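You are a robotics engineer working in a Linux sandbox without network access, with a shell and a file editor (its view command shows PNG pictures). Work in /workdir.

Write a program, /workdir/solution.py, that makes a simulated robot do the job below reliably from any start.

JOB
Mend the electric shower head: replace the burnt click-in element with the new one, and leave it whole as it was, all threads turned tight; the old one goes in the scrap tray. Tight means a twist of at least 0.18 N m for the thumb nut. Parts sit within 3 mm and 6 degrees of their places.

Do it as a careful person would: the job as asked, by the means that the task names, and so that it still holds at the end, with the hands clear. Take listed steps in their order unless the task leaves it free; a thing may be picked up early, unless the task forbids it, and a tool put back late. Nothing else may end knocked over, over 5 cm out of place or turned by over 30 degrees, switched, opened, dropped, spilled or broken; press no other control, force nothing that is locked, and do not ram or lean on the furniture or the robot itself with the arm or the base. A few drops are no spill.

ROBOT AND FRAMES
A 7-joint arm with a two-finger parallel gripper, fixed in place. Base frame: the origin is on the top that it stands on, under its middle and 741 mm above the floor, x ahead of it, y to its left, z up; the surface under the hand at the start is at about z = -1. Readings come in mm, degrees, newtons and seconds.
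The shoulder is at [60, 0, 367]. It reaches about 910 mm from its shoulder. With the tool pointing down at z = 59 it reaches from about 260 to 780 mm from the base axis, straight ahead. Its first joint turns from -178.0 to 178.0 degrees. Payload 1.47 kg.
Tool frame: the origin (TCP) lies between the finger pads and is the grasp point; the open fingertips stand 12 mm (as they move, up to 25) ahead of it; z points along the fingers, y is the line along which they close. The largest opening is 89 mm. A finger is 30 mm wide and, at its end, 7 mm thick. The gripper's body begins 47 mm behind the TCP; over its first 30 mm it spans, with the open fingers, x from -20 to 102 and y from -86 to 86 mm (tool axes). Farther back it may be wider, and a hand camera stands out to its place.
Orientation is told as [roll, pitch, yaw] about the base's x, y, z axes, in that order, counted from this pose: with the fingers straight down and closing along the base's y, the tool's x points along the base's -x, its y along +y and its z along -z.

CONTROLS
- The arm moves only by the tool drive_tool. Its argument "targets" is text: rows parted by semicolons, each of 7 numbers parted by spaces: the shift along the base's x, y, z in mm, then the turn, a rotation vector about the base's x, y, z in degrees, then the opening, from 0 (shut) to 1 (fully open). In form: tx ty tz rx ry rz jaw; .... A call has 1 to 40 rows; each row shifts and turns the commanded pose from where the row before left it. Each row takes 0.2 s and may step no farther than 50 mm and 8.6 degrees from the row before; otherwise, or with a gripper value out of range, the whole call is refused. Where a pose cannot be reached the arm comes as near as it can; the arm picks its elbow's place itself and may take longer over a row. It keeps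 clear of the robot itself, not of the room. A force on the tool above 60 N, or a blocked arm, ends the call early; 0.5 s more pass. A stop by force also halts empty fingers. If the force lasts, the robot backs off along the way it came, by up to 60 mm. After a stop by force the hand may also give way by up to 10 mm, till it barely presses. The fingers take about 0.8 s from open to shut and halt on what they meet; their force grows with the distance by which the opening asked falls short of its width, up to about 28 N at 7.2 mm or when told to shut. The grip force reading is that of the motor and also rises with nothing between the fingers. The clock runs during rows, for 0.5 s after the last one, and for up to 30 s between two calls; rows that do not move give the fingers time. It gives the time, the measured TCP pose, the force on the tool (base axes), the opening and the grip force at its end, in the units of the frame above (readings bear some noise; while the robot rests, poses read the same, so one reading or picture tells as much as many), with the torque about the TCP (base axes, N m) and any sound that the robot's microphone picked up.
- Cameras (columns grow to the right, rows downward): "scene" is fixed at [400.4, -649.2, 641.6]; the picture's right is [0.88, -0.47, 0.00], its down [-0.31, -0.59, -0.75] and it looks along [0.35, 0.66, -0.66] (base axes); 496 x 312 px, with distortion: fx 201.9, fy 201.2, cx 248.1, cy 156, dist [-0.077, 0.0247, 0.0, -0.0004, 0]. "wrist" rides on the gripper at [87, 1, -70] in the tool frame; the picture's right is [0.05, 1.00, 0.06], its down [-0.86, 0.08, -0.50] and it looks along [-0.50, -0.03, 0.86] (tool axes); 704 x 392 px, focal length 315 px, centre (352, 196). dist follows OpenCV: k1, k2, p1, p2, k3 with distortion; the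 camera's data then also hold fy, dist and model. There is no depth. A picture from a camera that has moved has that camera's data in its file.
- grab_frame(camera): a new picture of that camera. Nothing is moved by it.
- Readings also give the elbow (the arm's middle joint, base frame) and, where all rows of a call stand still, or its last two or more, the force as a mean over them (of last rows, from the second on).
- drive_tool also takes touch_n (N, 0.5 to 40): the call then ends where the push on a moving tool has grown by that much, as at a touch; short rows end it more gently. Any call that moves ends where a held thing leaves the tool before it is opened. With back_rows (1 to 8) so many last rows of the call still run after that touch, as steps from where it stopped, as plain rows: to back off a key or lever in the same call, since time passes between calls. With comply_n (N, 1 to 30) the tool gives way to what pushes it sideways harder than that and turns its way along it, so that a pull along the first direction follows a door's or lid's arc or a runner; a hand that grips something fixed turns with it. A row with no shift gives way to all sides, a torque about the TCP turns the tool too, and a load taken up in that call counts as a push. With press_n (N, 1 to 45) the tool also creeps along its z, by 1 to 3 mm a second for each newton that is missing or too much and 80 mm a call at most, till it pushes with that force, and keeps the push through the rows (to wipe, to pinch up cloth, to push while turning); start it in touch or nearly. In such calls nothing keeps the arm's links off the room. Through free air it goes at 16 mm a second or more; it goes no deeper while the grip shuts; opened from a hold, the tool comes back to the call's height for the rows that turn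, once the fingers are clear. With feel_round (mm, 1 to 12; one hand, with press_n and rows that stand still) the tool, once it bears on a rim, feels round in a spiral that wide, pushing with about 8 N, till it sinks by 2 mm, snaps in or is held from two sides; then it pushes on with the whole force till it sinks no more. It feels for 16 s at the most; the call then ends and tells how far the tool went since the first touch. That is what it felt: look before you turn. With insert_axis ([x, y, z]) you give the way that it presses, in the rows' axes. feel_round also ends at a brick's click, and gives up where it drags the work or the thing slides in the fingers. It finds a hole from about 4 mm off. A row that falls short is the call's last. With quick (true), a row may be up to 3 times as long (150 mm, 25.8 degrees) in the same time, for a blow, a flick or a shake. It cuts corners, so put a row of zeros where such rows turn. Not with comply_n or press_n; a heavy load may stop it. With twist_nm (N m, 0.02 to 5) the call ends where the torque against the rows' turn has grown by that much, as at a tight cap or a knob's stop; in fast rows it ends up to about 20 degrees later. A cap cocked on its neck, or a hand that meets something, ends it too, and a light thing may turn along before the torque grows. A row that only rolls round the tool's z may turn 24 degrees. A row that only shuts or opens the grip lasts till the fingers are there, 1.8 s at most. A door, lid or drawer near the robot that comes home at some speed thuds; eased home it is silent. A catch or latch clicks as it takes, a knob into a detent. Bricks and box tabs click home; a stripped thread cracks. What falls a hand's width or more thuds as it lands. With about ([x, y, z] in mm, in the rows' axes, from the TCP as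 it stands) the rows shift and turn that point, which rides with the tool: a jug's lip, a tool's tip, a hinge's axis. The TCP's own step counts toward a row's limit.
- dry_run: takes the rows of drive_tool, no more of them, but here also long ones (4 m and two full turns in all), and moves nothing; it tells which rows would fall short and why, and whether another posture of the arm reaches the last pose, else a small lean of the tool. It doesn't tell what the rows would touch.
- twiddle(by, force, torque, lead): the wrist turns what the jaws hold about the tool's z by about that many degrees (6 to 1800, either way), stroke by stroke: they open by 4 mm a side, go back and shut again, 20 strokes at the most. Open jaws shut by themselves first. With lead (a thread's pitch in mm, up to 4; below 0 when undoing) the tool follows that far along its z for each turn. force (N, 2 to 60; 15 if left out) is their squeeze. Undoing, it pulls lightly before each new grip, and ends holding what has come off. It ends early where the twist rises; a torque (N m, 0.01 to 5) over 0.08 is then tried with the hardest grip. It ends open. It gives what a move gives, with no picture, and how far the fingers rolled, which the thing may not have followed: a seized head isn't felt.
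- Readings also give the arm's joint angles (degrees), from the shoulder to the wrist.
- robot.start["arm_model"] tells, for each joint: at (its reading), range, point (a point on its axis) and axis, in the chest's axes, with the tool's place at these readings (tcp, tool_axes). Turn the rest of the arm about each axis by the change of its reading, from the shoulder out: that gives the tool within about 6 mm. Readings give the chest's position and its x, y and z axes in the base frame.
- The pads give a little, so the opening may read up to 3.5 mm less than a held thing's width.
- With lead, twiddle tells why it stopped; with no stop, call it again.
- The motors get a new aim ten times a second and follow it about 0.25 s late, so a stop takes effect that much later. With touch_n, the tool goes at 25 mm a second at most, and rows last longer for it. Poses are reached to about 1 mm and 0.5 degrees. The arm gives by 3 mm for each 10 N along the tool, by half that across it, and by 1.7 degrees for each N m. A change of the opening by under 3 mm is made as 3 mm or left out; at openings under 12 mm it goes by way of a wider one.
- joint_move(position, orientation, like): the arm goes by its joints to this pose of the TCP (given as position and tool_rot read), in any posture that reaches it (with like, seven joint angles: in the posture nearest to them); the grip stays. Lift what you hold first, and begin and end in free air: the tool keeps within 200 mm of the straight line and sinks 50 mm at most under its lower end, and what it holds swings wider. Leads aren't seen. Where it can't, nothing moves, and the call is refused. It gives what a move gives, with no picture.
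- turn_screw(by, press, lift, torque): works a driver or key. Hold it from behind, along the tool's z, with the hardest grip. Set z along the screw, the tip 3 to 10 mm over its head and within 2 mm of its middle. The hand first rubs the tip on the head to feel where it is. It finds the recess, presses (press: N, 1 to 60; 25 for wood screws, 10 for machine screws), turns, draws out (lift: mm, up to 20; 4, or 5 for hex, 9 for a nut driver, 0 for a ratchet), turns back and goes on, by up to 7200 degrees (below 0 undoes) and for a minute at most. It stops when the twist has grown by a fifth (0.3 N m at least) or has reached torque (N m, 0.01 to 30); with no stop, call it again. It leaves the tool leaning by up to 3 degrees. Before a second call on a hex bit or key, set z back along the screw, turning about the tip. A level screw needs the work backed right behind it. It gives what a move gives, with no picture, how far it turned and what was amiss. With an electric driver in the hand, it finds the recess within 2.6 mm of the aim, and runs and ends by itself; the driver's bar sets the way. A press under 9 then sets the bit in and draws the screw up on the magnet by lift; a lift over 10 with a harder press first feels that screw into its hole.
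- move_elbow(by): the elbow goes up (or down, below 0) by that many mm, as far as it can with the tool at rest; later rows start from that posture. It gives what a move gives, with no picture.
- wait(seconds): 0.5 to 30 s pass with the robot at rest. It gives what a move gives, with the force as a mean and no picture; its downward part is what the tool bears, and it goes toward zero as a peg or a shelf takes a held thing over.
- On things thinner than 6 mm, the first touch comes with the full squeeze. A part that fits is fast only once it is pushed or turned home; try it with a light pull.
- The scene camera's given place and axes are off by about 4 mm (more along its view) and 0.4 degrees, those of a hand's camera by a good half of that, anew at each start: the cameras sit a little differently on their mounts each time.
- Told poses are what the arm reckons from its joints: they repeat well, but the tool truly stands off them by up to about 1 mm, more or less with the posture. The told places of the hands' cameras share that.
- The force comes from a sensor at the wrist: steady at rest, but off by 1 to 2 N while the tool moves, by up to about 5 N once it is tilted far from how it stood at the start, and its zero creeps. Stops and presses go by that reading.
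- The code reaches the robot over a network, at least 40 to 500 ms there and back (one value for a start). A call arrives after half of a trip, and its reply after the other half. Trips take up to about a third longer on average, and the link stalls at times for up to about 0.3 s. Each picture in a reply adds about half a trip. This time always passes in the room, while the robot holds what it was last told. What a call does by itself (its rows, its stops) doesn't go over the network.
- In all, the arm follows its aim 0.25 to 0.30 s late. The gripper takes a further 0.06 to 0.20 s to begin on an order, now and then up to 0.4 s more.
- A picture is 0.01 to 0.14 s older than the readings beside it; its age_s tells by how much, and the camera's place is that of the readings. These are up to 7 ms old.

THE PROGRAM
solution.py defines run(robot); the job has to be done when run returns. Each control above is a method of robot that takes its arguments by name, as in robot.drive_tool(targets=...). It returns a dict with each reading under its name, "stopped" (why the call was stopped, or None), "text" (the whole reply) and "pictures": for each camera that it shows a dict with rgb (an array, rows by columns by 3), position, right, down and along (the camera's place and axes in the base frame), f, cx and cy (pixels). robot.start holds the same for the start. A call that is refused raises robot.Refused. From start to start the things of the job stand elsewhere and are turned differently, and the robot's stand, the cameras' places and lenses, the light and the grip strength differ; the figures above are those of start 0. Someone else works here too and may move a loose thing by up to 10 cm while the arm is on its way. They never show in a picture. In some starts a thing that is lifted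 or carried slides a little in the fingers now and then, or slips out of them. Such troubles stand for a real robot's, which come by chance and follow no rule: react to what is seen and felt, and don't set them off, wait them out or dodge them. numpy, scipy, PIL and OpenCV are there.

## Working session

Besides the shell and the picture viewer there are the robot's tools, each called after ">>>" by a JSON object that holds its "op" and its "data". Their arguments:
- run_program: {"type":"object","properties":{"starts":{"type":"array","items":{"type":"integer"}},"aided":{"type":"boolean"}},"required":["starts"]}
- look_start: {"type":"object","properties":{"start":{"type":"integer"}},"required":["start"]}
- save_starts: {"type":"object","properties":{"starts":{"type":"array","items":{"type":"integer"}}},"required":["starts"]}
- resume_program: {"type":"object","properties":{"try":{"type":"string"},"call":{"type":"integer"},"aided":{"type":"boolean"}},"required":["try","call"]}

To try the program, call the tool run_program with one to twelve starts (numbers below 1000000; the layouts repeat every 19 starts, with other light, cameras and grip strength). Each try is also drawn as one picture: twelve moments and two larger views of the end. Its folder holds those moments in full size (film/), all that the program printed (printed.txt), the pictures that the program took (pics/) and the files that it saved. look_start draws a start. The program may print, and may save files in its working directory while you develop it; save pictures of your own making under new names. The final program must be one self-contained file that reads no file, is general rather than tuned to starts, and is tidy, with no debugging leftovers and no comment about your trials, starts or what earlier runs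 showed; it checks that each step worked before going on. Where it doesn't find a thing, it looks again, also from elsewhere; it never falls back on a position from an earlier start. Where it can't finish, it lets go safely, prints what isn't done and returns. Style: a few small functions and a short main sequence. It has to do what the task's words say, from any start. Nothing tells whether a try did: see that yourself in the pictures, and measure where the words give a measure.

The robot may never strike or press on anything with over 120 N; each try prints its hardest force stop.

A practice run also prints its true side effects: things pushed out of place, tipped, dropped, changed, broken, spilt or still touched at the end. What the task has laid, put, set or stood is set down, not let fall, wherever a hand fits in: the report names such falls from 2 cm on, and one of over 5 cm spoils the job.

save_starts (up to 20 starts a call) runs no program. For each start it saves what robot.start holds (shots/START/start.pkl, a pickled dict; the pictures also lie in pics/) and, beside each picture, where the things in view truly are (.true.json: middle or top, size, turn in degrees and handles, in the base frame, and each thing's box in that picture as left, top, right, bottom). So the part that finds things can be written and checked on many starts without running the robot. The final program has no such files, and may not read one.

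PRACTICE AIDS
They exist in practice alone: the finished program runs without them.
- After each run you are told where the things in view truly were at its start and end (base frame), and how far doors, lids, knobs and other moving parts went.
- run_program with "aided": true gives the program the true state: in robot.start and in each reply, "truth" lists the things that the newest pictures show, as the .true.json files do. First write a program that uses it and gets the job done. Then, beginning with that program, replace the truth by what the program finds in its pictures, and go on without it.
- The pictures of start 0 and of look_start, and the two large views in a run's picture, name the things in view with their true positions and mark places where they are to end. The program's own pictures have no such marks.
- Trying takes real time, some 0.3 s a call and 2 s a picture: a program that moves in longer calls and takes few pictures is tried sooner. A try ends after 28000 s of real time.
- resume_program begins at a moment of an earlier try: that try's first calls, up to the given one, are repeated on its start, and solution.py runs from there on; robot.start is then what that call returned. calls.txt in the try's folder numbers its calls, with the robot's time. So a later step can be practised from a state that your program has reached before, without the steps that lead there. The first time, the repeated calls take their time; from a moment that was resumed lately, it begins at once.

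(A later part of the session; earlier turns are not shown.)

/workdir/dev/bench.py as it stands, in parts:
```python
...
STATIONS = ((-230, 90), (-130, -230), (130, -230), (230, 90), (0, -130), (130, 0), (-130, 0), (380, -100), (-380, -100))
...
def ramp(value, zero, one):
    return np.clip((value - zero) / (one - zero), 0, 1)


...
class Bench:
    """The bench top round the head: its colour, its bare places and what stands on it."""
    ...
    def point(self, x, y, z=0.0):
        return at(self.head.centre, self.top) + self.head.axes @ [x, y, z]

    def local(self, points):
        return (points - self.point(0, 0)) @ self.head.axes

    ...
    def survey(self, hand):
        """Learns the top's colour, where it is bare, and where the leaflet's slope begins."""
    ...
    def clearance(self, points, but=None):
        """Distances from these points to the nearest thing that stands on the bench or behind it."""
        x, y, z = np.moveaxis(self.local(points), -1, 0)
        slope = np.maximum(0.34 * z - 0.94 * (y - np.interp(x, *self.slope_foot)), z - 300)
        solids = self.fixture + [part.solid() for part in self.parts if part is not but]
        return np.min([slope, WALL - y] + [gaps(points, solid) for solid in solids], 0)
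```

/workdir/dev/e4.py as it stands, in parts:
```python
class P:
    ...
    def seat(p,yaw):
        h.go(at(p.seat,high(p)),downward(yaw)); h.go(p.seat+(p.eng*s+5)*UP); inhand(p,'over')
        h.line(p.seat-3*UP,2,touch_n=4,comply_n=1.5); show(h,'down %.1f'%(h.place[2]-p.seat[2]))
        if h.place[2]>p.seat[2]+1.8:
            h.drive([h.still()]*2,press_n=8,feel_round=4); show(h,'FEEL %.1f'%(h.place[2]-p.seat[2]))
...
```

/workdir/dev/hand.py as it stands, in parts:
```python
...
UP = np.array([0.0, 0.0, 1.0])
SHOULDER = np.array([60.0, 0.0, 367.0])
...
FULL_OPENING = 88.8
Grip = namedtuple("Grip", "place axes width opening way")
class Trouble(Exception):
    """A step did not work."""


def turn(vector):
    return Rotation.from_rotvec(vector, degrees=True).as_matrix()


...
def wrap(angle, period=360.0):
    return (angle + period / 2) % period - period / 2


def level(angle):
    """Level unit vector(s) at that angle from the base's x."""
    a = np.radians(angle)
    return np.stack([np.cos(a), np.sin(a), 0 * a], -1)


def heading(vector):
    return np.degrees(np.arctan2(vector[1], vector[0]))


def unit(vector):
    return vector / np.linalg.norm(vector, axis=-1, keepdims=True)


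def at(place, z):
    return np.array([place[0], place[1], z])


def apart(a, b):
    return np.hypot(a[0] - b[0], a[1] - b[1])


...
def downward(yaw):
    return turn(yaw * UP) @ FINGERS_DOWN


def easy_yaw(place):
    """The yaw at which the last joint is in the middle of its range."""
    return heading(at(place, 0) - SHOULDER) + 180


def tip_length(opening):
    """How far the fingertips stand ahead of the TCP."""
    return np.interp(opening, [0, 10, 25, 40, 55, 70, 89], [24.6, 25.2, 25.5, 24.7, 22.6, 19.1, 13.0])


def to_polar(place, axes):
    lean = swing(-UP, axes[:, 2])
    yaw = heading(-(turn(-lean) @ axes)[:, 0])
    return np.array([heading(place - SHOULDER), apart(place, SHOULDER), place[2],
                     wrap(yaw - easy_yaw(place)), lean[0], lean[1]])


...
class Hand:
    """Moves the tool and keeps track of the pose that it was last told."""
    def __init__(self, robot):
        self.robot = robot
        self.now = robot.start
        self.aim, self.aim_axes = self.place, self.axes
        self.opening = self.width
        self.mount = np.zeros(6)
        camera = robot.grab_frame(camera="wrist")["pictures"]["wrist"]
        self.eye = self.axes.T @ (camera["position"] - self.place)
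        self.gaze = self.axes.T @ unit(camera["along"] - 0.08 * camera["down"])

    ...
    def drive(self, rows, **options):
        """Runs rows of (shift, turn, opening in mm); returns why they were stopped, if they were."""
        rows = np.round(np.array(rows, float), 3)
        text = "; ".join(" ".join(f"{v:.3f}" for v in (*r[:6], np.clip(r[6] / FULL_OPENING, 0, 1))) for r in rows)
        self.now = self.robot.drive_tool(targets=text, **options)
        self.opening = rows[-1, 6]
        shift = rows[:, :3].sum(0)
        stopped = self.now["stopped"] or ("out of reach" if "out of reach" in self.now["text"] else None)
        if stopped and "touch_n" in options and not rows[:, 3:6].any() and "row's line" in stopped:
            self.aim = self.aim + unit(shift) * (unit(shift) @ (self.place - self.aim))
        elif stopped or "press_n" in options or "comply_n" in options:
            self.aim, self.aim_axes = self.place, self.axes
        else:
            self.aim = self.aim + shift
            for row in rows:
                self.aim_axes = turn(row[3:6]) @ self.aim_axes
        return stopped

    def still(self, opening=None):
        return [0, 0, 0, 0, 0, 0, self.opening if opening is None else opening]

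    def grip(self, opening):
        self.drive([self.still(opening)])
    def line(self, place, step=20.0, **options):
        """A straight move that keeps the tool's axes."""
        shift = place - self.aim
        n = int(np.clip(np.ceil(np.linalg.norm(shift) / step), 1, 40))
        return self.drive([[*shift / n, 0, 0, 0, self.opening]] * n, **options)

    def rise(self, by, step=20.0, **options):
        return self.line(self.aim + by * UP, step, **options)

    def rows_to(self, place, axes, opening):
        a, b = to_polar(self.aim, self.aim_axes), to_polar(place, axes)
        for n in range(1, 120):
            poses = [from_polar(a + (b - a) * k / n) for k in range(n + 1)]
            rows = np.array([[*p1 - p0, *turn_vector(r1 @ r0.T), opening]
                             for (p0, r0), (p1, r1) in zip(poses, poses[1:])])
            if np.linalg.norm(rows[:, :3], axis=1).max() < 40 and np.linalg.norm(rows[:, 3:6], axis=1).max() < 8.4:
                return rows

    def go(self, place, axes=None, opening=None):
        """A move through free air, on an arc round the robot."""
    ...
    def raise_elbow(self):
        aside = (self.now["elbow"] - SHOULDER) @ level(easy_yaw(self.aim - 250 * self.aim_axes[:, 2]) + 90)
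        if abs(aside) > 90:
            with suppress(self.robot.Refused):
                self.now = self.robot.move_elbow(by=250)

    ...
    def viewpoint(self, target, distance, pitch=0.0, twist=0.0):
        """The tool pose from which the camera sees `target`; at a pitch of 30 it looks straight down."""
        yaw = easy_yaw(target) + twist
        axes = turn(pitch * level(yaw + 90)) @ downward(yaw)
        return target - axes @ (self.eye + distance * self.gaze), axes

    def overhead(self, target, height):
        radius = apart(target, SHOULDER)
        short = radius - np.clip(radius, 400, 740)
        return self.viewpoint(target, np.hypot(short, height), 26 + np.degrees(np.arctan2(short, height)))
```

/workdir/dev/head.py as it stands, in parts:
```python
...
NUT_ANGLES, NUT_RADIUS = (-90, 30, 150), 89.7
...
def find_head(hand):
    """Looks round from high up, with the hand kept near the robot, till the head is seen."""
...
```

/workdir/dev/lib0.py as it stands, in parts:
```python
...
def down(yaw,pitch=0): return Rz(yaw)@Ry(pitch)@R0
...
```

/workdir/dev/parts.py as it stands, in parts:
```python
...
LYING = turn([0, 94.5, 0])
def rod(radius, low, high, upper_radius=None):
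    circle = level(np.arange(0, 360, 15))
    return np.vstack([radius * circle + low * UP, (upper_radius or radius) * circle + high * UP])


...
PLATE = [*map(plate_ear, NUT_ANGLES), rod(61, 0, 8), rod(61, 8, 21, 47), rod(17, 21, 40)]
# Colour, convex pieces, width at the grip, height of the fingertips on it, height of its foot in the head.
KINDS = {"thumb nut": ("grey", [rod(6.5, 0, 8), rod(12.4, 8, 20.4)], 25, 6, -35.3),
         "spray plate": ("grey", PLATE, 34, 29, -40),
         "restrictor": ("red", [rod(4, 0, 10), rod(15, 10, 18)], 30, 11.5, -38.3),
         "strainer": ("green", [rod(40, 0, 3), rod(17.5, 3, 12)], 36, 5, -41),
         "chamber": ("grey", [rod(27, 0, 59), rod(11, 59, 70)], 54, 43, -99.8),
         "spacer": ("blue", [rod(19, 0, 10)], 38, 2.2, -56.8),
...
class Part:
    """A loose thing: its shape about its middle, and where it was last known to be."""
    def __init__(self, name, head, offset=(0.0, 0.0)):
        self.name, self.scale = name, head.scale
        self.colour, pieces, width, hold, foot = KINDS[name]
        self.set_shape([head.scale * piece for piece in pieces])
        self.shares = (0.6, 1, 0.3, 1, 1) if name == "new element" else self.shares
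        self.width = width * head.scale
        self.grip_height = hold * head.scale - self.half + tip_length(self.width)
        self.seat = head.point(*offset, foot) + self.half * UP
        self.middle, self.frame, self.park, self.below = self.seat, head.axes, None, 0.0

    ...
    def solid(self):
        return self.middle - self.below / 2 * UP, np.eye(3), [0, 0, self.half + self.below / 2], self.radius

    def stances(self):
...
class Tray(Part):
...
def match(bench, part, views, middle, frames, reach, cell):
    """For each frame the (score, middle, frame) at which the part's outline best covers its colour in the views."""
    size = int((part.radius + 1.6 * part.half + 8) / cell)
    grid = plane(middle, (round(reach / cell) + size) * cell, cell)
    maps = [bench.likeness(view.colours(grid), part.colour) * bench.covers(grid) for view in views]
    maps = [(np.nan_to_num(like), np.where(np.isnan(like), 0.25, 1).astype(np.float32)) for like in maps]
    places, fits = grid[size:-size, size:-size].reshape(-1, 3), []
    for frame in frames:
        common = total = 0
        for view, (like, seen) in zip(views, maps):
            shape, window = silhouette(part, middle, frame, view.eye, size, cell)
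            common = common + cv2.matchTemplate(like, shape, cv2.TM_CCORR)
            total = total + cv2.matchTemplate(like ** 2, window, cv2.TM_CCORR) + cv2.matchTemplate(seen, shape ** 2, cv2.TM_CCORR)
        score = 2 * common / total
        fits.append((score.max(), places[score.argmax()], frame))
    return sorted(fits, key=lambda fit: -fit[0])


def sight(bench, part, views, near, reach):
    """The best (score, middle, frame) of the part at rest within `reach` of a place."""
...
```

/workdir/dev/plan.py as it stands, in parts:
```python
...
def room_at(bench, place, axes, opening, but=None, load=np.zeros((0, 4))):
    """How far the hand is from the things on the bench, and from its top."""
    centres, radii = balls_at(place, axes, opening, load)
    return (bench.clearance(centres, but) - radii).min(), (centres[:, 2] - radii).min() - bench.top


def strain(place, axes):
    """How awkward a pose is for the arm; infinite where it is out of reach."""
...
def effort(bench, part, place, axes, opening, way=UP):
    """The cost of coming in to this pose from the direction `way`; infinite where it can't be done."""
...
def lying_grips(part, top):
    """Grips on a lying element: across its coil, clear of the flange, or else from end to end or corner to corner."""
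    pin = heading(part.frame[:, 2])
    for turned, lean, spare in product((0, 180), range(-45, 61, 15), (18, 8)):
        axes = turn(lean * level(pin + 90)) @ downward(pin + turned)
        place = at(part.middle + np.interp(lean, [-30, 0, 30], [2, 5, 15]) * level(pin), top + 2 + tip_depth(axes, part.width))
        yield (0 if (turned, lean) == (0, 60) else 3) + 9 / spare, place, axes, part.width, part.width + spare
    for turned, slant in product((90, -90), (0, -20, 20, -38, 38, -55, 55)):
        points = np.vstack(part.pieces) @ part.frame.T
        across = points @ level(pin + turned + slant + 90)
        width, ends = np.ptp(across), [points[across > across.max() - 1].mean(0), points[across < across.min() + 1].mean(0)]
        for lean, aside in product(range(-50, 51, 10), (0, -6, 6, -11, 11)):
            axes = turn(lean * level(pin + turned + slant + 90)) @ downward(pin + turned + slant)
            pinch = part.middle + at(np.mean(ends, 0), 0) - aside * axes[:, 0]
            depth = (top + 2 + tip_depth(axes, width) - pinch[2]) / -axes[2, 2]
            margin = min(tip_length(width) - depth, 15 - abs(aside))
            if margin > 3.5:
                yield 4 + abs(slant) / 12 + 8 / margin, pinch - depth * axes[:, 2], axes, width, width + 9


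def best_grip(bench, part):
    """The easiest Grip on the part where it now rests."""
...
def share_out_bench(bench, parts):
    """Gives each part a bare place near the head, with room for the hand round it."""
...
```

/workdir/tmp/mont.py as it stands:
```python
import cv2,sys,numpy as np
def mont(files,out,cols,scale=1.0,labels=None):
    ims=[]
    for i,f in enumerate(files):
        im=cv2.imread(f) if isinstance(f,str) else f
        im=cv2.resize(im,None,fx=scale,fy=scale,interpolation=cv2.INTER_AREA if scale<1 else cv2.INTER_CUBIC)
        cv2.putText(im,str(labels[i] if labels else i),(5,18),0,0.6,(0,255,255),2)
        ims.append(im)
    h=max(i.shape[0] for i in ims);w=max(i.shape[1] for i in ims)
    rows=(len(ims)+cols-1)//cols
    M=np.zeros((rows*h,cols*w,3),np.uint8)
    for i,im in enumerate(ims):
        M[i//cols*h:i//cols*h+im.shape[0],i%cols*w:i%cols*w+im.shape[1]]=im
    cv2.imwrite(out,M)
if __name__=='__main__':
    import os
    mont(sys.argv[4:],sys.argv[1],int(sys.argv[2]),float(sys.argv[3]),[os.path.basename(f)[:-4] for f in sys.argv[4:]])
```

```bash
cd /workdir && python - <<'EOF'
p='/workdir/dev/plan.py'; s=open(p).read()
s=s.replace('''            margin = min(tip_length(width) - depth, 15 - abs(aside))
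            if margin > 3.5:''','''            spread = abs(at(ends[0] - ends[1], 0) @ axes) / 2
            margin = min(tip_length(width) - depth - spread[2], 15 - abs(aside) - spread[0])
            if margin > 3:''')
s+='''

def best_drop(hand, bench, rests):
    """Of these (penalty, middle, frame) for the held part, the tool pose for the easiest."""
    best = np.inf, None
    poses = [(penalty, hand.pose_for(middle, frame)) for penalty, middle, frame in rests]
    for penalty, pose in sorted(poses, key=lambda p: p[0] + strain(*p[1])):
        if penalty + strain(*pose) < best[0]:
            best = min(best, (penalty + effort(bench, hand.held, *pose, hand.width + 16), pose), key=lambda b: b[0])
    LOG("drop cost", hand.held.name, best[0])
    if best[1] is None:
        raise Trouble(f"there is no way to put the {hand.held.name} down")
    return best[1]


def rests_for(bench, part):
    """Standing at its own place; or else, for an element, lying in the open with its pin to the robot."""
    for yaw in range(0, 360, 15):
        yield 0, part.park + part.half * UP, turn(yaw * UP)
    if "element" in part.name:
        spots = at(SHOULDER, bench.top) + 520 * level(heading(bench.head.centre - SHOULDER) + np.arange(-50, 51))
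        spot = spots[abs(bench.local(spots)[:, 1] + 240).argmin()]
        for yaw in range(-180, 180, 10):
            yield 6 + abs(yaw) / 25, spot + 12.9 * part.scale * UP, turn((easy_yaw(spot) + yaw) * UP) @ LYING


def travel(hand, bench, place, axes, opening=None):
    """Goes to a pose by the lowest way that clears everything: up, across and down."""
    widest = max(hand.width, opening or 0)
    for z in np.arange(min(hand.aim[2], place[2], 400), 420, 12):
        start, end = at(hand.aim, max(z, hand.aim[2])), at(place, max(z, place[2]))
        path = map(from_polar, np.linspace(to_polar(start, hand.aim_axes), to_polar(end, axes), 25))
        if all(min(room_at(bench, *pose, widest, hand.held, hand.load())) > 14 for pose in path):
            break
    if start[2] > hand.aim[2] + 1:
        hand.go(start)
    hand.go(end, axes, opening)
    hand.raise_elbow()
    if end[2] > place[2] + 1 or np.linalg.norm(hand.aim - place) > 1:
        hand.go(place, axes)
'''
open(p,'w').write(s)

p='/workdir/dev/parts.py'; s=open(p).read()
s=s.replace('''        return self.middle - self.below / 2 * UP, np.eye(3), [0, 0, self.half + self.below / 2], self.radius
''','''        half, radius = (self.half, self.radius) if self.upright else (self.radius, self.half)
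        return self.middle - self.below / 2 * UP, np.eye(3), [0, 0, half + self.below / 2], radius
''')
s=s.replace("height of its foot in the head.","height of its foot in the head, depth of its fit.")
for a,b in (("-35.3)","-35.3, 9)"),("29, -40)","29, -40, 14)"),("-38.3)","-38.3, 9)"),("-41)","-41, 12)"),("-99.8)","-99.8, 56)"),("-56.8)","-56.8, 9)"),("-98.8)","-98.8, 8)")): s=s.replace(a,b)
s=s.replace("width, hold, foot = KINDS","width, hold, foot, depth = KINDS").replace("self.width = width * head.scale","self.width, self.depth = width * head.scale, depth * head.scale")
s+='''

def look_at(hand, bench, part, target):
    """A picture of that place, from as near and as straight above as the things round it allow."""
    def cost(further, pitch, twist):
        place, axes = hand.viewpoint(target, distance + further, pitch, twist)
        ray = target + np.outer(range(50, 200, 15), unit(place + axes @ hand.eye - target))
        hidden = ramp(bench.clearance(ray, part).min(), 28, 0)
        return further / 70 + strain(place, axes) + abs(pitch - 26) / 30 + 5 * hidden, place, axes

    distance = 130 + 1.9 * part.radius
    options = product((0, 50, 100, 170, 260), (-25, -8, 8, 26, 45, 60), (0, -50, 50, -100, 100))
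    for total, place, axes in sorted((cost(*option) for option in options), key=lambda c: c[0]):
        if total < np.inf and min(room_at(bench, place, axes, FULL_OPENING, hand.held, hand.load())) > 20:
            travel(hand, bench, place, axes, None if hand.held else FULL_OPENING)
            break
    return hand.view("look " + part.name)


def guesses(hand, bench, part):
    """Places where the part may be: where it was last known, then whatever looks like it from high up."""
    if part.middle is not None:
        yield part.middle
    for station in STATIONS:
        travel(hand, bench, *hand.overhead(bench.point(*station), 430), None if hand.held else FULL_OPENING)
        view = hand.view("wide " + part.name)
        score, middle, _ = sight(bench, part, [view], view.points(view.centre, bench.top), 300)
        LOG("wide", part.name, score, middle)
        if score > 0.5:
            yield middle


def locate(hand, bench, part):
    """Finds how the part rests on the bench."""
    for near in guesses(hand, bench, part):
        for _ in range(3):
            view = look_at(hand, bench, part, near)
            score, middle, frame = sight(bench, part, [view], near, 16)
            SEEN(part, score, middle, frame)
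            if score > 0.62 and apart(middle, near) < 14:
                part.middle, part.frame = middle, frame
                return
            score, near, _ = sight(bench, part, [view], near, 130)
            if score < 0.45:
                break
    raise Trouble(f"the {part.name} was not found")
'''
s=s.replace('''    places, fits = grid[size:-size, size:-size].reshape(-1, 3), []
''','''    places, fits = grid[size:-size, size:-size].reshape(-1, 3), []
    vacant = bench.clearance(places, part) > 0 if reach > 20 else 1
''').replace("score = 2 * common / total","score = (2 * common / total).ravel() * vacant")
open(p,'w').write(s)

p='/workdir/dev/hand.py'; s=open(p).read()
s=s.replace('''    """A step did not work."""
''','''    """A step did not work."""


class Missed(Trouble):
    """A part is not where, or not as, it was thought to be; the step can be tried again."""
''')
s=s.replace('''        self.mount = np.zeros(6)
''','''        self.mount = np.zeros(6)
        self.held, self.hold, self.heard = None, None, ""
''')
s=s.replace('''        elif stopped or "press_n" in options or "comply_n" in options:
            self.aim, self.aim_axes = self.place, self.axes
''','''        elif stopped or "press_n" in options or "comply_n" in options:
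            self.aim, self.aim_axes = self.place - (0 if stopped else 0.3 * self.force[2] * UP), self.axes
''')
s=s.replace('''                self.aim_axes = turn(row[3:6]) @ self.aim_axes
        return stopped
''','''                self.aim_axes = turn(row[3:6]) @ self.aim_axes
        self.heard += self.now.get("heard", "")
        MOVED(self, rows, options)
        if stopped and "left the tool" in stopped:
            raise Missed("the part slipped out of the fingers")
        return stopped
''')
s=s.replace('''    def rows_to(self''','''    def ease(self):
        """Stops pushing or pulling."""
        self.line(at(self.aim, self.place[2]))

    def take(self, part):
        """Notes how the part sits between the fingers."""
        self.held, self.hold = part, ((part.middle - self.place) @ self.axes * [1, 0, 1], self.axes.T @ part.frame)

    def release(self, spare=16):
        """Opens the fingers, and notes where that leaves the part."""
        if self.held:
            self.held.middle, self.held.frame = self.place + self.axes @ self.hold[0], self.axes @ self.hold[1]
        self.held = None
        self.grip(self.width + spare)

    def pose_for(self, middle, frame):
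        """The tool pose that brings the held part to this one."""
        axes = frame @ self.hold[1].T
        return middle - axes @ self.hold[0], axes

    def load(self):
        """The held part, with what may hang under it, as balls in the tool frame."""
        if not self.held:
            return np.zeros((0, 4))
        points = np.vstack(self.held.pieces + [rod(min(self.held.radius + 25, 45), 0, -self.held.half - self.held.below)] * (self.held.below > 0))
        return np.pad(self.hold[0] + points @ self.hold[1].T, ((0, 0), (0, 1)))

    def rows_to(self''')
open(p,'w').write(s)
EOF
cat > dev/job.py <<'EOF'


# ---------------------------------------------------------------- picking up and putting down

def square_grip(part, middle, twist=0.0):
    """The grip from straight above on a standing part."""
    return Grip(middle + part.grip_height * UP, downward(easy_yaw(middle) + twist), part.width, part.width + 16, UP)


def close_on(hand, part, grip):
    """Comes in the last bit and grips; backs off if the fingers don't find the part as expected."""
    hand.line(grip.place, 5, touch_n=4)
    if np.linalg.norm(hand.place - grip.place) < 3.5:
        hand.grip(0)
        if part.width - 4 < hand.width < grip.width + 3.2:
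            return hand.take(part)
        hand.grip(grip.opening)
    hand.line(grip.place + 45 * grip.way)
    raise Missed(f"the {part.name} was not gripped")


def pick_up(hand, bench, part, grip):
    travel(hand, bench, grip.place + 45 * grip.way, grip.axes, grip.opening)
    score, middle, _ = match(bench, part, [hand.view("hover " + part.name)], part.middle, [part.frame], 8, 1.0)[0]
    SEEN(part, score, middle, part.frame)
    if score < 0.4 or apart(middle, part.middle) > 5:
        raise Missed(f"the {part.name} has moved")
    close_on(hand, part, grip)
    hand.line(grip.place + 45 * grip.way, 10)


def set_down(hand, bench, place, axes, levels=(0.0,)):
    """Lowers the held part till it rests, which is at one of `levels` above `place`, and lets go."""
    part, last = hand.held, np.inf
    travel(hand, bench, place + (max(levels) + 16) * UP, axes)
    while hand.line(at(hand.aim, place[2] - 8), 1.5, touch_n=1.5):
        height = hand.place[2] - place[2]
        part.below = min(levels, key=lambda z: abs(height - z))
        if abs(height - part.below) < 2 or last - height < 1.2:
            break
        last = height
    LOG("set down", part.name, hand.place[2] - place[2])
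    hand.release()
    hand.rise(45)
    SHOT(hand, "parked", part)
    if part not in bench.parts:
        bench.parts.append(part)


def park(hand, bench, levels=None):
    part = hand.held
    set_down(hand, bench, *best_drop(hand, bench, rests_for(bench, part)), levels or [part.below])


def stand_up(hand, bench, part):
    """Moves the part till it stands where it can be gripped from straight above; returns that grip."""
    for _ in range(10):
        try:
            locate(hand, bench, part)
            grip = best_grip(bench, part)
            if part.upright and grip.axes[2, 2] < -0.999:
                return grip
            pick_up(hand, bench, part, grip)
            park(hand, bench)
        except Missed as miss:
            LOG("MISSED", miss)
            hand.release()
    raise Trouble(f"the {part.name} could not be stood up")


def bring(hand, bench, part, step):
    """Fetches the part and does `step` with it; if that fails, takes it anew."""
    for attempt in range(6):
        try:
            pick_up(hand, bench, part, stand_up(hand, bench, part))
            step(hand, bench, part, attempt)
            return bench.parts.remove(part)
        except Missed as miss:
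            LOG("MISSED", miss)
            if hand.held and hand.width > part.width - 4:
                park(hand, bench)
            hand.release()
    raise Trouble(f"the {part.name} would not go in")


# ---------------------------------------------------------------- the nuts

def stroke(hand, sense, **options):
    """Turns the nut by two thirds of a turn, following its thread; a sense of 1 undoes it."""
    return hand.drive([hand.still(0)] + [[0, 0, sense / 15, 0, 0, 24 * sense, 0]] * 10, **options)


def wind_back(hand, place, twist):
    """Lets go of the nut and turns the open hand to this twist."""
    opening = hand.width + 11
    hand.drive([[0, 0, hand.place[2] - hand.aim[2], 0, 0, 0, hand.opening], hand.still(opening)])
    angle = twist - to_polar(hand.aim, hand.aim_axes)[3]
    count = int(abs(angle) / 23.9) + 1
    hand.drive([[0, 0, 0, 0, 0, angle / count, opening]] * count)
    hand.raise_elbow()
    hand.go(place, downward(easy_yaw(place) + twist))


def lifts_off(hand):
    """Whether the held part follows a light pull."""
    z = hand.place[2]
    hand.line(at(hand.aim, z + 2.5))
    if hand.place[2] > z + 1.5:
        hand.rise(7, 2, touch_n=5)
    return hand.place[2] > z + 6


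def unscrew(hand, bench, nut):
    grip = square_grip(nut, nut.seat + UP, -120)
    travel(hand, bench, grip.place + 25 * UP, grip.axes, grip.opening)
    close_on(hand, nut, grip)
    for count in range(1, 18):
        stroke(hand, 1)
        if count > 3 and lifts_off(hand):
            return park(hand, bench)
        wind_back(hand, grip.place + min(count * 2 / 3, 6) * UP, -120)
    raise Trouble("a thumb nut does not come off")


def screw_on(hand, bench, nut, attempt):
    """Starts the nut on its stud and runs it down till it is snug."""
    axes = downward(easy_yaw(nut.seat) + 120)
    home = nut.seat - axes @ hand.hold[0]
    lower_into(hand, bench, nut, home + 6 * nut.scale * UP, axes, 3, attempt)
    for count in range(1, 20):
        snug = stroke(hand, -1, twist_nm=0.12, **({"press_n": 3} if count < 3 else {}))
        if count == 3 and lifts_off(hand):
            raise Missed("the thumb nut did not take its thread")
        if snug and count > 5 and to_polar(hand.place, hand.axes)[3] > 50:
            break
        wind_back(hand, home + max(6 - count * 2 / 3, 0) * UP, 120)
    else:
        raise Trouble("a thumb nut does not run down")
    hand.release()
    hand.rise(45)
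    SHOT(hand, "snug", nut)


def tighten(hand, bench, nut):
    """Turns till the wrist feels well over the twist asked for, as far as the pads can give that."""
    grip = square_grip(nut, nut.seat - UP, 40)
    travel(hand, bench, grip.place + 25 * UP, grip.axes, grip.opening)
    for twist in (0.32, 0.32, 0.25, 0.2):
        close_on(hand, nut, grip)
        tight = hand.drive([[0, 0, 0, 0, 0, -2, 0]] * 40, twist_nm=twist)
        wind_back(hand, grip.place, 40)
        if tight:
            hand.release(4)
            hand.rise(45)
            return SHOT(hand, "tight", nut)
    raise Trouble("a thumb nut does not come tight")


# ---------------------------------------------------------------- the parts inside

def lift_out(hand, bench, part, stack):
    """Takes the top part out and parks it. Parts of the `stack` under it may stick and come along."""
    grip = square_grip(part, part.seat)
    travel(hand, bench, grip.place + 28 * UP, grip.axes, grip.opening)
    SHOT(hand, "inside", part)
    close_on(hand, part, grip)
    foot = part.seat[2] - part.half
    levels = [0.0] + [foot - other.seat[2] + other.half for other in stack if other.name == "chamber"]
    part.below = max(levels)
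    if hand.rise(part.depth + 4, 3, touch_n=35):
        raise Trouble(f"the {part.name} does not come out")
    hand.rise(part.below, 8)
    park(hand, bench, levels)


def open_head(hand, bench, stack):
    """Takes the stack of parts out from the top; returns those that were parked."""
    parked, stack = [], list(stack)
    while stack:
        part = stack.pop(0)
        lift_out(hand, bench, part, stack)
        parked.append(part)
        if part.below:
            stack = stack[-1:]
    return parked


def lower_into(hand, bench, part, place, axes, depth, attempt):
    """Brings the held part down to `place`, giving way sideways for the last `depth` mm and feeling round if it sits up."""
    travel(hand, bench, place + (depth + 18) * UP, axes)
    SHOT(hand, "over", part)
    hand.line(place + (depth + 3) * UP, 3, touch_n=4)
    hand.line(place - 3 * UP, 2, touch_n=4, comply_n=1.5)
    if hand.place[2] > place[2] + 1.8:
        hand.drive([hand.still()] * 2, press_n=8, feel_round=4)
    LOG("seated", part.name, hand.place[2] - place[2])
    if hand.place[2] > place[2] + 1.8:
        hand.line(at(hand.aim, place[2] + depth + 18), 5)
        raise Missed(f"the {part.name} does not go down")


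def put_back(hand, bench, part, attempt):
    place, axes = hand.pose_for(part.seat, bench.head.axes)
    lower_into(hand, bench, part, place, downward(heading(-axes[:, 0])), max(part.depth, part.below), attempt)
    hand.drive([hand.still()] * 3, press_n=6)
    hand.ease()
    hand.release()
    hand.rise(45)
    SHOT(hand, "seated", part)


def scrap(hand, bench, element, tray):
    """Pulls the burnt element out of its socket and stands it in the tray."""
    grip = square_grip(element, element.seat)
    travel(hand, bench, grip.place + 40 * UP, grip.axes, grip.opening)
    close_on(hand, element, grip)
    for _ in range(8):
        hand.rise(2.5)
        if hand.place[2] > grip.place[2] + 4:
            break
    else:
        raise Trouble("the burnt element does not come out")
    locate(hand, bench, tray)
    spot = tray.middle + np.clip(225 - apart(tray.middle, SHOULDER), 0, 18) * unit(at(tray.middle - SHOULDER, 0))
    axes = downward(easy_yaw(spot) + wrap(heading(tray.frame[:, 1]) - easy_yaw(spot), 180))
    set_down(hand, bench, at(spot, bench.top + 4 + element.half) - axes @ hand.hold[0], axes)


def click_in(hand, bench, element, attempt):
    """Turns the new element on its socket till the plug drops into the slot, and presses it home."""
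    axes = downward(easy_yaw(element.seat) - 100)
    home = element.seat - axes @ hand.hold[0]
    travel(hand, bench, home + 25 * UP, axes)
    SHOT(hand, "over", element)
    hand.line(home, 1.5, touch_n=2)
    hand.heard = ""
    for _ in range(10):
        if hand.place[2] > home[2] + 3.5 and to_polar(hand.place, hand.axes)[3] < 90:
            hand.drive([[0, 0, 0, 0, 0, 1.5, 0]] * 26, press_n=5, twist_nm=0.05)
    for force in (10, 15, 20, 26, 32, 38, 44):
        if hand.place[2] < home[2] + 3.5 and "snap" not in hand.heard:
            hand.drive([hand.still()] * 5, press_n=force)
    hand.ease()
    if "snap" not in hand.heard:
        hand.rise(25, 5)
        raise Missed("the new element did not click in")
    hand.release()
    hand.rise(45)
    SHOT(hand, "seated", element)


# ---------------------------------------------------------------- the job

def size_up(hand):
    """Finds the head, feels its height, and maps the bench with the tray and the new element on it."""
    head = find_head(hand)
    hand.go(head.centre + 45 * UP, downward(easy_yaw(head.centre)), 0)
    hand.grip(0)
    if not hand.rise(-28, 1, touch_n=2) or abs(hand.place[2] - tip_length(0) - head.centre[2]) > 4:
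        raise Trouble("the shower head is not where it was seen")
    head.centre[2] = hand.place[2] - tip_length(0)
    hand.rise(180, 40)
    bench = Bench(head)
    KEEP(head, hand)
    views, tray, new = bench.survey(hand), Tray(), Part("new element", head)
    for part in tray, new:
        fits = [sight(bench, part, [view], view.points(view.centre, bench.top), 300) for view in views]
        _, part.middle, part.frame = max(fits, key=lambda fit: fit[0])
        locate(hand, bench, part)
        bench.parts.append(part)
    return bench, tray, new


@safely
def run(robot):
    hand = Hand(robot)
    bench, tray, new = size_up(hand)
    nuts = [Part("thumb nut", bench.head, NUT_RADIUS * level(angle)[:2]) for angle in NUT_ANGLES]
    stack = [Part(name, bench.head) for name in ("spray plate", "restrictor", "strainer", "chamber", "spacer")]
    share_out_bench(bench, sorted(stack + nuts + [new], key=lambda part: -part.radius - part.half))
    STEP("stand", hand)
    stand_up(hand, bench, new)
    if apart(new.middle, new.park) > 25:
        pick_up(hand, bench, new, best_grip(bench, new))
        park(hand, bench)
    for nut in nuts:
        STEP("unscrew", hand)
        unscrew(hand, bench, nut)
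    STEP("open", hand)
    parked = open_head(hand, bench, stack)
    STEP("scrap", hand)
    scrap(hand, bench, Part("burnt element", bench.head), tray)
    STEP("click", hand)
    bring(hand, bench, new, click_in)
    for part in reversed(parked):
        STEP("back " + part.name, hand)
        bring(hand, bench, part, put_back)
    for nut in nuts:
        STEP("screw", hand)
        bring(hand, bench, nut, screw_on)
    for nut in nuts:
        STEP("tighten", hand)
        tighten(hand, bench, nut)
    travel(hand, bench, *hand.overhead(bench.head.centre, 300), FULL_OPENING)
    STEP("DONE", hand)
EOF
cat > dev/dbg.py <<'EOF'

import pickle, sys, time as _time
np.set_printoptions(suppress=True,precision=2,linewidth=170)
sys.stdout=open('log.txt','w',1)
def LOG(*a): print(*[round(float(v),2) if isinstance(v,(float,np.floating)) else v for v in a])
NPIC=[0]; LAST=[None]; UNTIL=None
def MOVED(h,rows,o):
    r=h.now; q=to_polar(h.place,h.axes); st=r['stopped'] or ''
    for k,v in (('force on the tool changed','TOUCH'),('torque grew','TWIST'),('it sank','SANK')):
        if k in st: st=v+st[14:17]
    print('  m t',r['time'],'n',len(rows),','.join('%s=%s'%(k[:5],v) for k,v in o.items()),'p',*r['position'],'d',*(h.place-h.aim).round(1),'tw %.0f ln %.0f'%(q[3],np.hypot(*q[4:])),'F',*r['wrist_force'],'Tz',r['wrist_torque'][2],'w',r['width'],'j7',round(r['joint angles'][6]),st[:200],r.get('heard',''))
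def SAVE(h,r,tag,mount=None):
    p=dict(r['pictures']['wrist']); p['tool']=(h.place,h.axes); p['width']=h.width; p['truth']=LAST[0]=r.get('truth'); p['mount']=np.zeros(6) if mount is None else mount; p['hold']=h.hold if h.held else None
    NPIC[0]+=1
    pickle.dump(p,open('v%03d_%s.pkl'%(NPIC[0],tag.replace(' ','_')),'wb'))
def TRUE(part,near):
    ts=[t for t in LAST[0] or [] if part.name.split()[0] in t['name'] and 'centre' in t]
    return min(ts,key=lambda t:apart(t['centre'],near)) if ts else None
def SEEN(part,score,middle,frame):
    t=TRUE(part,middle)
    print('SEEN',NPIC[0],part.name,'%.2f'%score,middle,'up' if frame[2,2]>.7 else 'pin %.0f'%heading(frame[:,2]),'from last %.1f'%apart(middle,part.middle),*(('err',middle-t['centre'],'yaw',t['yaw'],'tilt',t['tilt']) if t else ()))
def SHOT(h,tag,part):
    h.view(tag+' '+part.name); m=h.place+h.axes@h.hold[0] if h.held else part.seat if tag in('seated','tight','snug') else part.middle; t=TRUE(part,m)
    print('SHOT',NPIC[0],tag,part.name,*(('true-thought',t['centre']-m,'yaw',t['yaw'],'tilt',t['tilt']) if t else ()))
def KEEP(H,h): pickle.dump((H.centre,H.yaw,H.scale,h.mount),open('head.pkl','wb')); print('HEAD',H.centre,H.yaw,H.scale)
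def STEP(name,h):
    print('STEP',name,h.now['time'])
    if name==UNTIL: raise KeyError('until')
def safely(f):
    def g(robot):
        try: f(robot)
        except Exception:
            import traceback; traceback.print_exc(file=sys.stdout)
    return g
EOF
cat > dev/build.sh <<'EOF'
#!/bin/sh
# build.sh [UNTIL]
cd /workdir/dev; (cat hand.py view.py head.py bench.py parts.py plan.py dbg.py; [ -n "$1" ] && echo "UNTIL='$1'"; cat job.py) > ../solution.py; python -m py_compile ../solution.py; python -m pyflakes ../solution.py 2>/dev/null; wc -l ../solution.py
EOF
chmod +x dev/build.sh; python tmp/t8.py | grep -v "^grip" | awk '{printf "%s %s %s %s %s | ",$1,$5,$7,$9,$15}'; dev/build.sh unscrew
```

```text
0 -66 0 23 [102.49 | 1 -5 15 24 [26.72 | 2 74 10 57 [5.37 | 3 -46 0 54 [20.09 | 4 -21 0 25 [44.73 | 5 -21 10 51 [27.45 | 6 7 0 24 [39. | 7 -26 40 45 [1.01 | 8 -33 10 56 [15.84 | 9 -57 10 50 [21.5 | 10 -35 40 54 [18.73 | 11 -27 15 23 [6.09 | 12 -93 10 51 [13.26 | 13 27 45 24 [13.62 | 14 -132 20 55 [13.61 | 15 27 15 25 [46.6 | 16 -51 20 56 0.94] | 17 -32 0 51 [16.52 | 18 -28 30 24 0.87] | 1194 ../solution.py
```

>>> {"op": "run_program", "data": {"starts": [0], "aided": true}}

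```text
start 0: the program ran to its end; ended at 88 s after 55 calls; force stops 0; side effects: sh element is still touched; picture: runs/028_start0/film.png
truly, at the start (base frame, mm): spray plate middle [458.0, 193.0, 113.0], turned 14.0 degrees; new element middle [572.0, -3.0, 12.0], turned -66.0 degrees; thumb nut middle [475.0, 124.0, 108.0], turned 142.0 degrees; thumb nut middle [518.0, 274.0, 108.0], turned 14.0 degrees; thumb nut middle [367.0, 237.0, 108.0], turned -135.0 degrees; scrap tray top [270.0, 131.0, 3.0], turned 17.0 degrees; leaflet middle [485.0, 507.0, 129.0], turned 20.0 degrees; scrap tray middle [270.0, 131.0, 14.0], turned 17.0 degrees
truly, at the end (base frame, mm): spray plate middle [458.0, 193.0, 113.0], turned 14.0 degrees; new element middle [550.0, -77.0, 42.0], turned -3.0 degrees; thumb nut middle [475.0, 124.0, 108.0], turned 142.0 degrees; scrap tray top [270.0, 131.0, 3.0], turned 17.0 degrees; scrap tray middle [270.0, 131.0, 14.0], turned 17.0 degrees
```

```bash
cd /workdir && tail -42 runs/028_start0/log.txt | cut -c1-170
```

```text
  m t 61.4 n 10 touch=4 p 574.0 -7.0 26.8 d -0.5 -0.4 0.1 tw -66 ln 0 F -0.1 0.1 0.1 Tz 0.0 w 41.2 j7 54  
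  m t 62.6 n 1  p 574.1 -7.1 26.7 d -0.4 -0.5 -0.0 tw -66 ln 0 F 0.0 0.1 0.0 Tz 0.0 w 23.2 j7 54  
  m t 64.2 n 5  p 573.5 -6.9 71.7 d -1.0 -0.3 -0.0 tw -66 ln 0 F 0.1 0.1 -0.4 Tz -0.01 w 23.2 j7 56  
drop cost new element 9.43
  m t 66.3 n 8  p 576.0 -9.7 42.6 d -0.5 0.2 -0.1 tw -129 ln 0 F 0.1 0.6 -0.3 Tz 0.0 w 23.2 j7 107  
  m t 69.5 n 16 touch=1.5 p 576.9 -9.8 26.7 d 0.5 0.0 0.0 tw -129 ln 0 F -0.1 0.1 0.3 Tz 0.0 w 23.2 j7 106 TOUCH 13 
set down new element -0.0
  m t 70.6 n 1  p 576.4 -10.7 26.8 d -0.0 -0.9 0.1 tw -129 ln 0 F 0.0 0.1 -0.1 Tz 0.0 w 38.8 j7 106  
  m t 71.9 n 3  p 575.9 -9.8 71.6 d -0.5 0.0 -0.1 tw -129 ln 0 F 0.0 0.2 -0.2 Tz 0.0 w 38.8 j7 109  
SHOT 17 parked new element true-thought [-0.32 -1.27 -0.28] yaw -130.0 tilt 94
  m t 75.8 n 16  p 531.3 -11.2 66.9 d -0.8 0.3 0.0 tw 1 ln 26 F 0.3 0.0 0.2 Tz -0.01 w 88.8 j7 6  
SEEN 18 new element 0.80 [579.82  -6.23  12.28] pin -130 from last 0.7 err [-0.18  0.77  0.28] yaw -130.0 tilt 94
grip cost new element 2.65
  m t 78.6 n 8  p 570.1 -18.1 71.5 d -0.1 -0.4 -0.5 tw 52 ln 60 F 0.5 1.2 0.0 Tz -0.06 w 40.8 j7 15  
SEEN 19 new element 0.85 [579.82  -7.23  12.28] pin -130 from last 1.0 err [-0.18 -0.23  0.28] yaw -130.0 tilt 94
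  m t 82.1 n 9 touch=4 p 569.4 -17.8 26.1 d -0.8 -0.1 -0.9 tw 52 ln 60 F 0.7 1.1 0.4 Tz -0.04 w 40.8 j7 9  
  m t 83.3 n 1  p 569.4 -17.8 26.2 d -0.8 -0.1 -0.8 tw 52 ln 60 F 0.6 1.1 0.5 Tz -0.06 w 23.2 j7 9  
  m t 84.8 n 5  p 568.9 -17.8 71.5 d -1.3 -0.1 -0.5 tw 52 ln 60 F 0.4 1.0 -0.1 Tz -0.05 w 23.2 j7 12  
drop cost new element 0.46
  m t 87.7 n 14  p 557.9 -83.2 60.4 d 0.0 0.0 0.0 tw 15 ln 23 F -0.2 0.6 -0.7 Tz 0.0 w 23.2 j7 145  
Traceback (most recent call last):
  File "solution.py", line 885, in g
    try: f(robot)
         ~^^^^^^^
  File "solution.py", line 1171, in run
    stand_up(hand, bench, new)
    ~~~~~~~~^^^^^^^^^^^^^^^^^^
  File "solution.py", line 953, in stand_up
    park(hand, bench)
    ~~~~^^^^^^^^^^^^^
  File "solution.py", line 941, in park
    set_down(hand, bench, *best_drop(hand, bench, rests_for(bench, part)), levels or [part.below])
    ~~~~~~~~^^^^^^^^^^^^^^^^^^^^^^^^^^^^^^^^^^^^^^^^^^^^^^^^^^^^^^^^^^^^^^^^^^^^^^^^^^^^^^^^^^^^^^
  File "solution.py", line 924, in set_down
    travel(hand, bench, place + (max(levels) + 16) * UP, axes)
    ~~~~~~^^^^^^^^^^^^^^^^^^^^^^^^^^^^^^^^^^^^^^^^^^^^^^^^^^^^
  File "solution.py", line 851, in travel
    hand.go(end, axes, opening)
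    ~~~~~~~^^^^^^^^^^^^^^^^^^^^
  File "solution.py", line 198, in go
    raise Trouble(stopped)
<run_path>.Trouble: out of reach
```

```bash
cd /workdir && tail -3 runs/028_start0/calls.txt | cut -c1-400; sed -i "s/'j7',round(r\['joint angles'\]\[6\]),st\[:200\]/'j',*map(round,r['joint angles']),st[:200] or (r['text'][r['text'].index('out of reach')-150:][:400] if 'out of reach' in r['text'] else '')/" dev/dbg.py
cat > dev/e5.py <<'EOF'
@safely
def run(robot):
    h=Hand(robot); H=find_head(h); B=Bench(H)
    spots = at(SHOULDER, 0) + 520 * level(heading(H.centre - SHOULDER) + np.arange(-50, 51))
    W = spots[abs(B.local(spots)[:, 1] + 280).argmin()]; e=easy_yaw(W)
    def pose(tw,ln,z=110,r=520): return at(SHOULDER+r*level(e+180),z),turn(ln*level(e+tw+90))@downward(e+tw)
    def go(*a):
        print('GO',a)
        try: h.go(*pose(*a))
        except Trouble: pass
    def jump(*a):
        print('JUMP',a)
        try: h.jump(*pose(*a)); MOVED(h,[0],{})
        except robot.Refused as x: print(x)
    h.go(at(h.aim,300)); go(0,0,300)
    for tw in (0,15,35,60,90):
        go(0,0); go(tw,0); go(tw,30); go(tw,60); go(tw,30); go(tw,0); go(0,-35,110,450); go(0,0,300); jump(0,0,300)
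    go(0,26); go(50,60); go(0,60); go(0,-35,110,450); go(0,0,300); jump(0,0,300)
    go(0,26); go(40,26); go(-40,26); go(0,45); go(0,0); go(0,0,300); jump(0,0,300)
    go(0,45,200,760); go(-30,42,60,820); go(-30,42,200,820); go(60,42,200); go(60,42); go(0,26); go(0,0); go(0,0,300); jump(0,0,300)
    jump(50,60,250); go(50,60); go(0,60); go(0,-35,110,450)
EOF
cd dev; cat hand.py view.py head.py bench.py parts.py plan.py dbg.py e5.py > ../solution.py
```

```text
53 83.3 s drive_tool
54 84.8 s drive_tool
55 87.7 s drive_tool
```

>>> {"op": "run_program", "data": {"starts": [0], "aided": true}}

```text
start 0: the program ran to its end; ended at 153 s after 90 calls; force stops 0; side effects: none; picture: runs/029_start0/film.png
truly, at the start (base frame, mm): spray plate middle [458.0, 193.0, 113.0], turned 14.0 degrees; new element middle [572.0, -3.0, 12.0], turned -66.0 degrees; thumb nut middle [475.0, 124.0, 108.0], turned 142.0 degrees; thumb nut middle [518.0, 274.0, 108.0], turned 14.0 degrees; thumb nut middle [367.0, 237.0, 108.0], turned -135.0 degrees; scrap tray top [270.0, 131.0, 3.0], turned 17.0 degrees; leaflet middle [485.0, 507.0, 129.0], turned 20.0 degrees; scrap tray middle [270.0, 131.0, 14.0], turned 17.0 degrees
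truly, at the end (base frame, mm): spray plate middle [458.0, 193.0, 113.0], turned 14.0 degrees; new element middle [572.0, -3.0, 12.0], turned -66.0 degrees; thumb nut middle [475.0, 124.0, 108.0], turned 142.0 degrees; thumb nut middle [518.0, 274.0, 108.0], turned 14.0 degrees; thumb nut middle [367.0, 237.0, 108.0], turned -135.0 degrees; scrap tray top [270.0, 131.0, 3.0], turned 17.0 degrees; scrap tray middle [270.0, 131.0, 14.0], turned 17.0 degrees
```

```bash
cd /workdir && sed -n '/^GO/,$p' runs/029_start0/log.txt | sed 's/  m t .* tw/ tw/; s/ F .* j / j /' | tr '\n' '~' | sed 's/~ tw/ tw/g' | tr '~' '\n' | cut -c1-260
```

```text
GO (0, 0, 300) tw 0 ln 0 j 21 12 -28 108 7 62 -5  
GO (0, 0) tw -0 ln 0 j 15 31 -20 116 18 36 -12  
GO (0, 0) tw -0 ln 0 j 15 31 -20 116 18 36 -12  
GO (0, 30) tw -0 ln 30 j -15 29 17 138 32 -18 -30  
GO (0, 60) tw 0 ln 60 j -31 54 28 141 3 -71 -25  
GO (0, 30) tw 0 ln 30 j -19 29 21 138 35 -19 -34  
GO (0, 0) tw 0 ln 0 j 23 33 -28 116 25 37 -17  
GO (0, -35, 110, 450) tw 0 ln 35 j 18 46 -28 93 18 81 -13  
GO (0, 0, 300) tw 0 ln 0 j 28 13 -35 108 8 61 -6  
JUMP (0, 0, 300) tw -0 ln 0 j -4 11 0 108 0 61 0  
GO (0, 0) tw 0 ln 0 j -4 29 0 117 0 34 0  
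GO (15, 0) tw 15 ln 0 j -7 29 2 117 -2 34 -13  
GO (15, 30) tw 15 ln 30 j -33 30 27 139 6 -14 -30  
GO (15, 60) tw 15 ln 60 j -48 56 32 142 -19 -59 -33  
GO (15, 30) tw 15 ln 30 j -33 30 27 139 7 -14 -30  
GO (15, 0) tw 15 ln 0 j -3 29 -2 117 1 34 -16  
GO (0, -35, 110, 450) tw 0 ln 35 j -1 42 -4 94 3 79 -2  
GO (0, 0, 300) tw 0 ln 0 j 0 11 -5 108 1 61 -1  
JUMP (0, 0, 300) tw 0 ln 0 j -4 11 -1 108 0 61 0  
GO (0, 0) tw -0 ln 0 j -4 29 -1 117 0 34 0  
GO (35, 0) tw 35 ln 0 j -11 29 6 117 -6 34 -31  
GO (35, 30) tw 35 ln 30 j -52 35 43 136 15 -4 -64  
GO (35, 60) tw 35 ln 60 j -85 75 59 141 -10 -22 -81  
GO (35, 30) tw 35 ln 30 j -52 35 44 136 15 -4 -64  
GO (35, 0) tw 35 ln 0 j -8 29 3 117 -2 34 -33  
GO (0, -35, 110, 450) tw -0 ln 35 j -2 42 -4 94 2 79 -1  
GO (0, 0, 300) tw 0 ln 0 j -1 11 -4 109 1 60 -1  
JUMP (0, 0, 300) tw 0 ln 0 j -1 11 -4 108 1 61 -1  
GO (0, 0) tw 0 ln 0 j -5 29 0 117 0 34 0  
GO (60, 0) tw 60 ln 0 j -16 30 11 117 -10 34 -53  
GO (60, 30) tw 60 ln 30 j -53 36 43 127 18 16 -91  
GO (60, 60) tw 60 ln 60 j -82 66 61 127 21 17 -117  
GO (60, 30) tw 60 ln 30 j -54 36 42 127 18 17 -91  
GO (60, 0) tw 60 ln 0 j -15 30 10 117 -9 34 -54  
GO (0, -35, 110, 450) tw -1 ln 35 j -4 42 -1 94 1 79 0  
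GO (0, 0, 300) tw -0 ln 0 j -4 11 -1 108 0 61 0  
JUMP (0, 0, 300) tw -0 ln 0 j -4 11 -1 108 0 61 0  
GO (0, 0) tw 0 ln 0 j -4 29 -1 117 1 34 -1  
GO (90, 0) tw 90 ln 0 j -21 30 16 117 -15 34 -80  
GO (90, 30) tw 90 ln 30 j -48 40 36 113 11 40 -111  
GO (90, 60) tw 90 ln 60 j -61 60 44 100 21 58 -127  
GO (90, 30) tw 90 ln 30 j -48 40 36 113 11 41 -111  
GO (90, 0) tw 90 ln 0 j -20 30 16 117 -14 35 -80  
GO (0, -35, 110, 450) tw -0 ln 35 j -4 42 -1 94 0 79 0  
GO (0, 0, 300) tw -0 ln 0 j -4 11 -1 108 0 62 0  
JUMP (0, 0, 300) tw -0 ln 0 j -4 11 -1 108 0 62 0  
GO (0, 26) tw 0 ln 26 j -6 26 1 138 1 -10 -1  
GO (50, 60) tw 50 ln 60 j -94 88 60 129 -58 9 -53  
GO (0, 60) tw 0 ln 60 j -38 58 35 141 3 -72 -33  
GO (0, -35, 110, 450) tw 0 ln 35 j 21 48 -32 93 21 82 -15  
GO (0, 0, 300) tw 0 ln 0 j 35 14 -43 108 11 62 -8  
JUMP (0, 0, 300) tw -0 ln 0 j -5 11 0 108 0 61 0  
GO (0, 26) tw -0 ln 26 j -4 26 0 138 1 -10 0  
GO (40, 26) tw 40 ln 26 j -56 37 42 132 -24 5 -35  
GO (-40, 26) tw -40 ln 26 j 41 34 -40 133 1 4 53  
GO (0, 45) tw 0 ln 45 j 25 42 -34 143 -18 -48 30  
GO (0, 0) tw -0 ln 0 j -35 34 31 116 -28 38 19  
GO (0, 0, 300) tw -0 ln 0 j -41 14 40 108 -10 62 7  
JUMP (0, 0, 300) tw 0 ln 0 j -5 11 0 108 0 61 0  
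GO (0, 45, 200, 760) tw 0 ln 45 j -5 46 0 92 0 -4 0  
GO (-30, 42, 60, 820) tw -30 ln 42 j 15 88 -40 43 14 23 46  
GO (-30, 42, 200, 820) tw -30 ln 42 j 19 69 -39 58 13 27 38  
GO (60, 42, 200) tw 60 ln 42 j -68 26 55 128 42 29 -109  
GO (60, 42) tw 60 ln 42 j -62 42 49 126 38 18 -116  
GO (0, 26) tw -0 ln 26 j -8 28 13 132 60 -11 -54  
GO (0, 0) tw -0 ln 0 j 30 35 -36 116 32 39 -22  
GO (0, 0, 300) tw -0 ln 0 j 40 15 -49 108 13 62 -9  
JUMP (0, 0, 300) tw 0 ln 0 j -4 11 0 108 0 61 0  
JUMP (50, 60, 250) tw 50 ln 60 j -34 35 1 115 -97 -58 35  
GO (50, 60) tw 50 ln 60 j -35 56 2 110 -88 -57 16  
GO (0, 60) tw 1 ln 60 j -14 50 9 142 0 -71 -8  
GO (0, -35, 110, 450) tw -0 ln 35 j 4 43 -11 94 6 79 -4  
```

```bash
cd /workdir; ls runs/029_start0/film; python - <<'EOF'
import sys,glob,cv2
sys.path.insert(0,'/workdir/tmp')
from mont import mont
fs=sorted(glob.glob('/workdir/runs/029_start0/film/*'))
print(cv2.imread(fs[0]).shape)
mont([cv2.imread(f)[0:220,0:300] for f in fs[1:12]],'/workdir/tmp/m1.png',4,1.5)
EOF
```

```text
00_0s.png
01_13s.png
02_27s.png
03_44s.png
04_56s.png
05_67s.png
06_78s.png
07_89s.png
08_100s.png
09_122s.png
10_136s.png
11_153s.png
(400, 640, 3)
```

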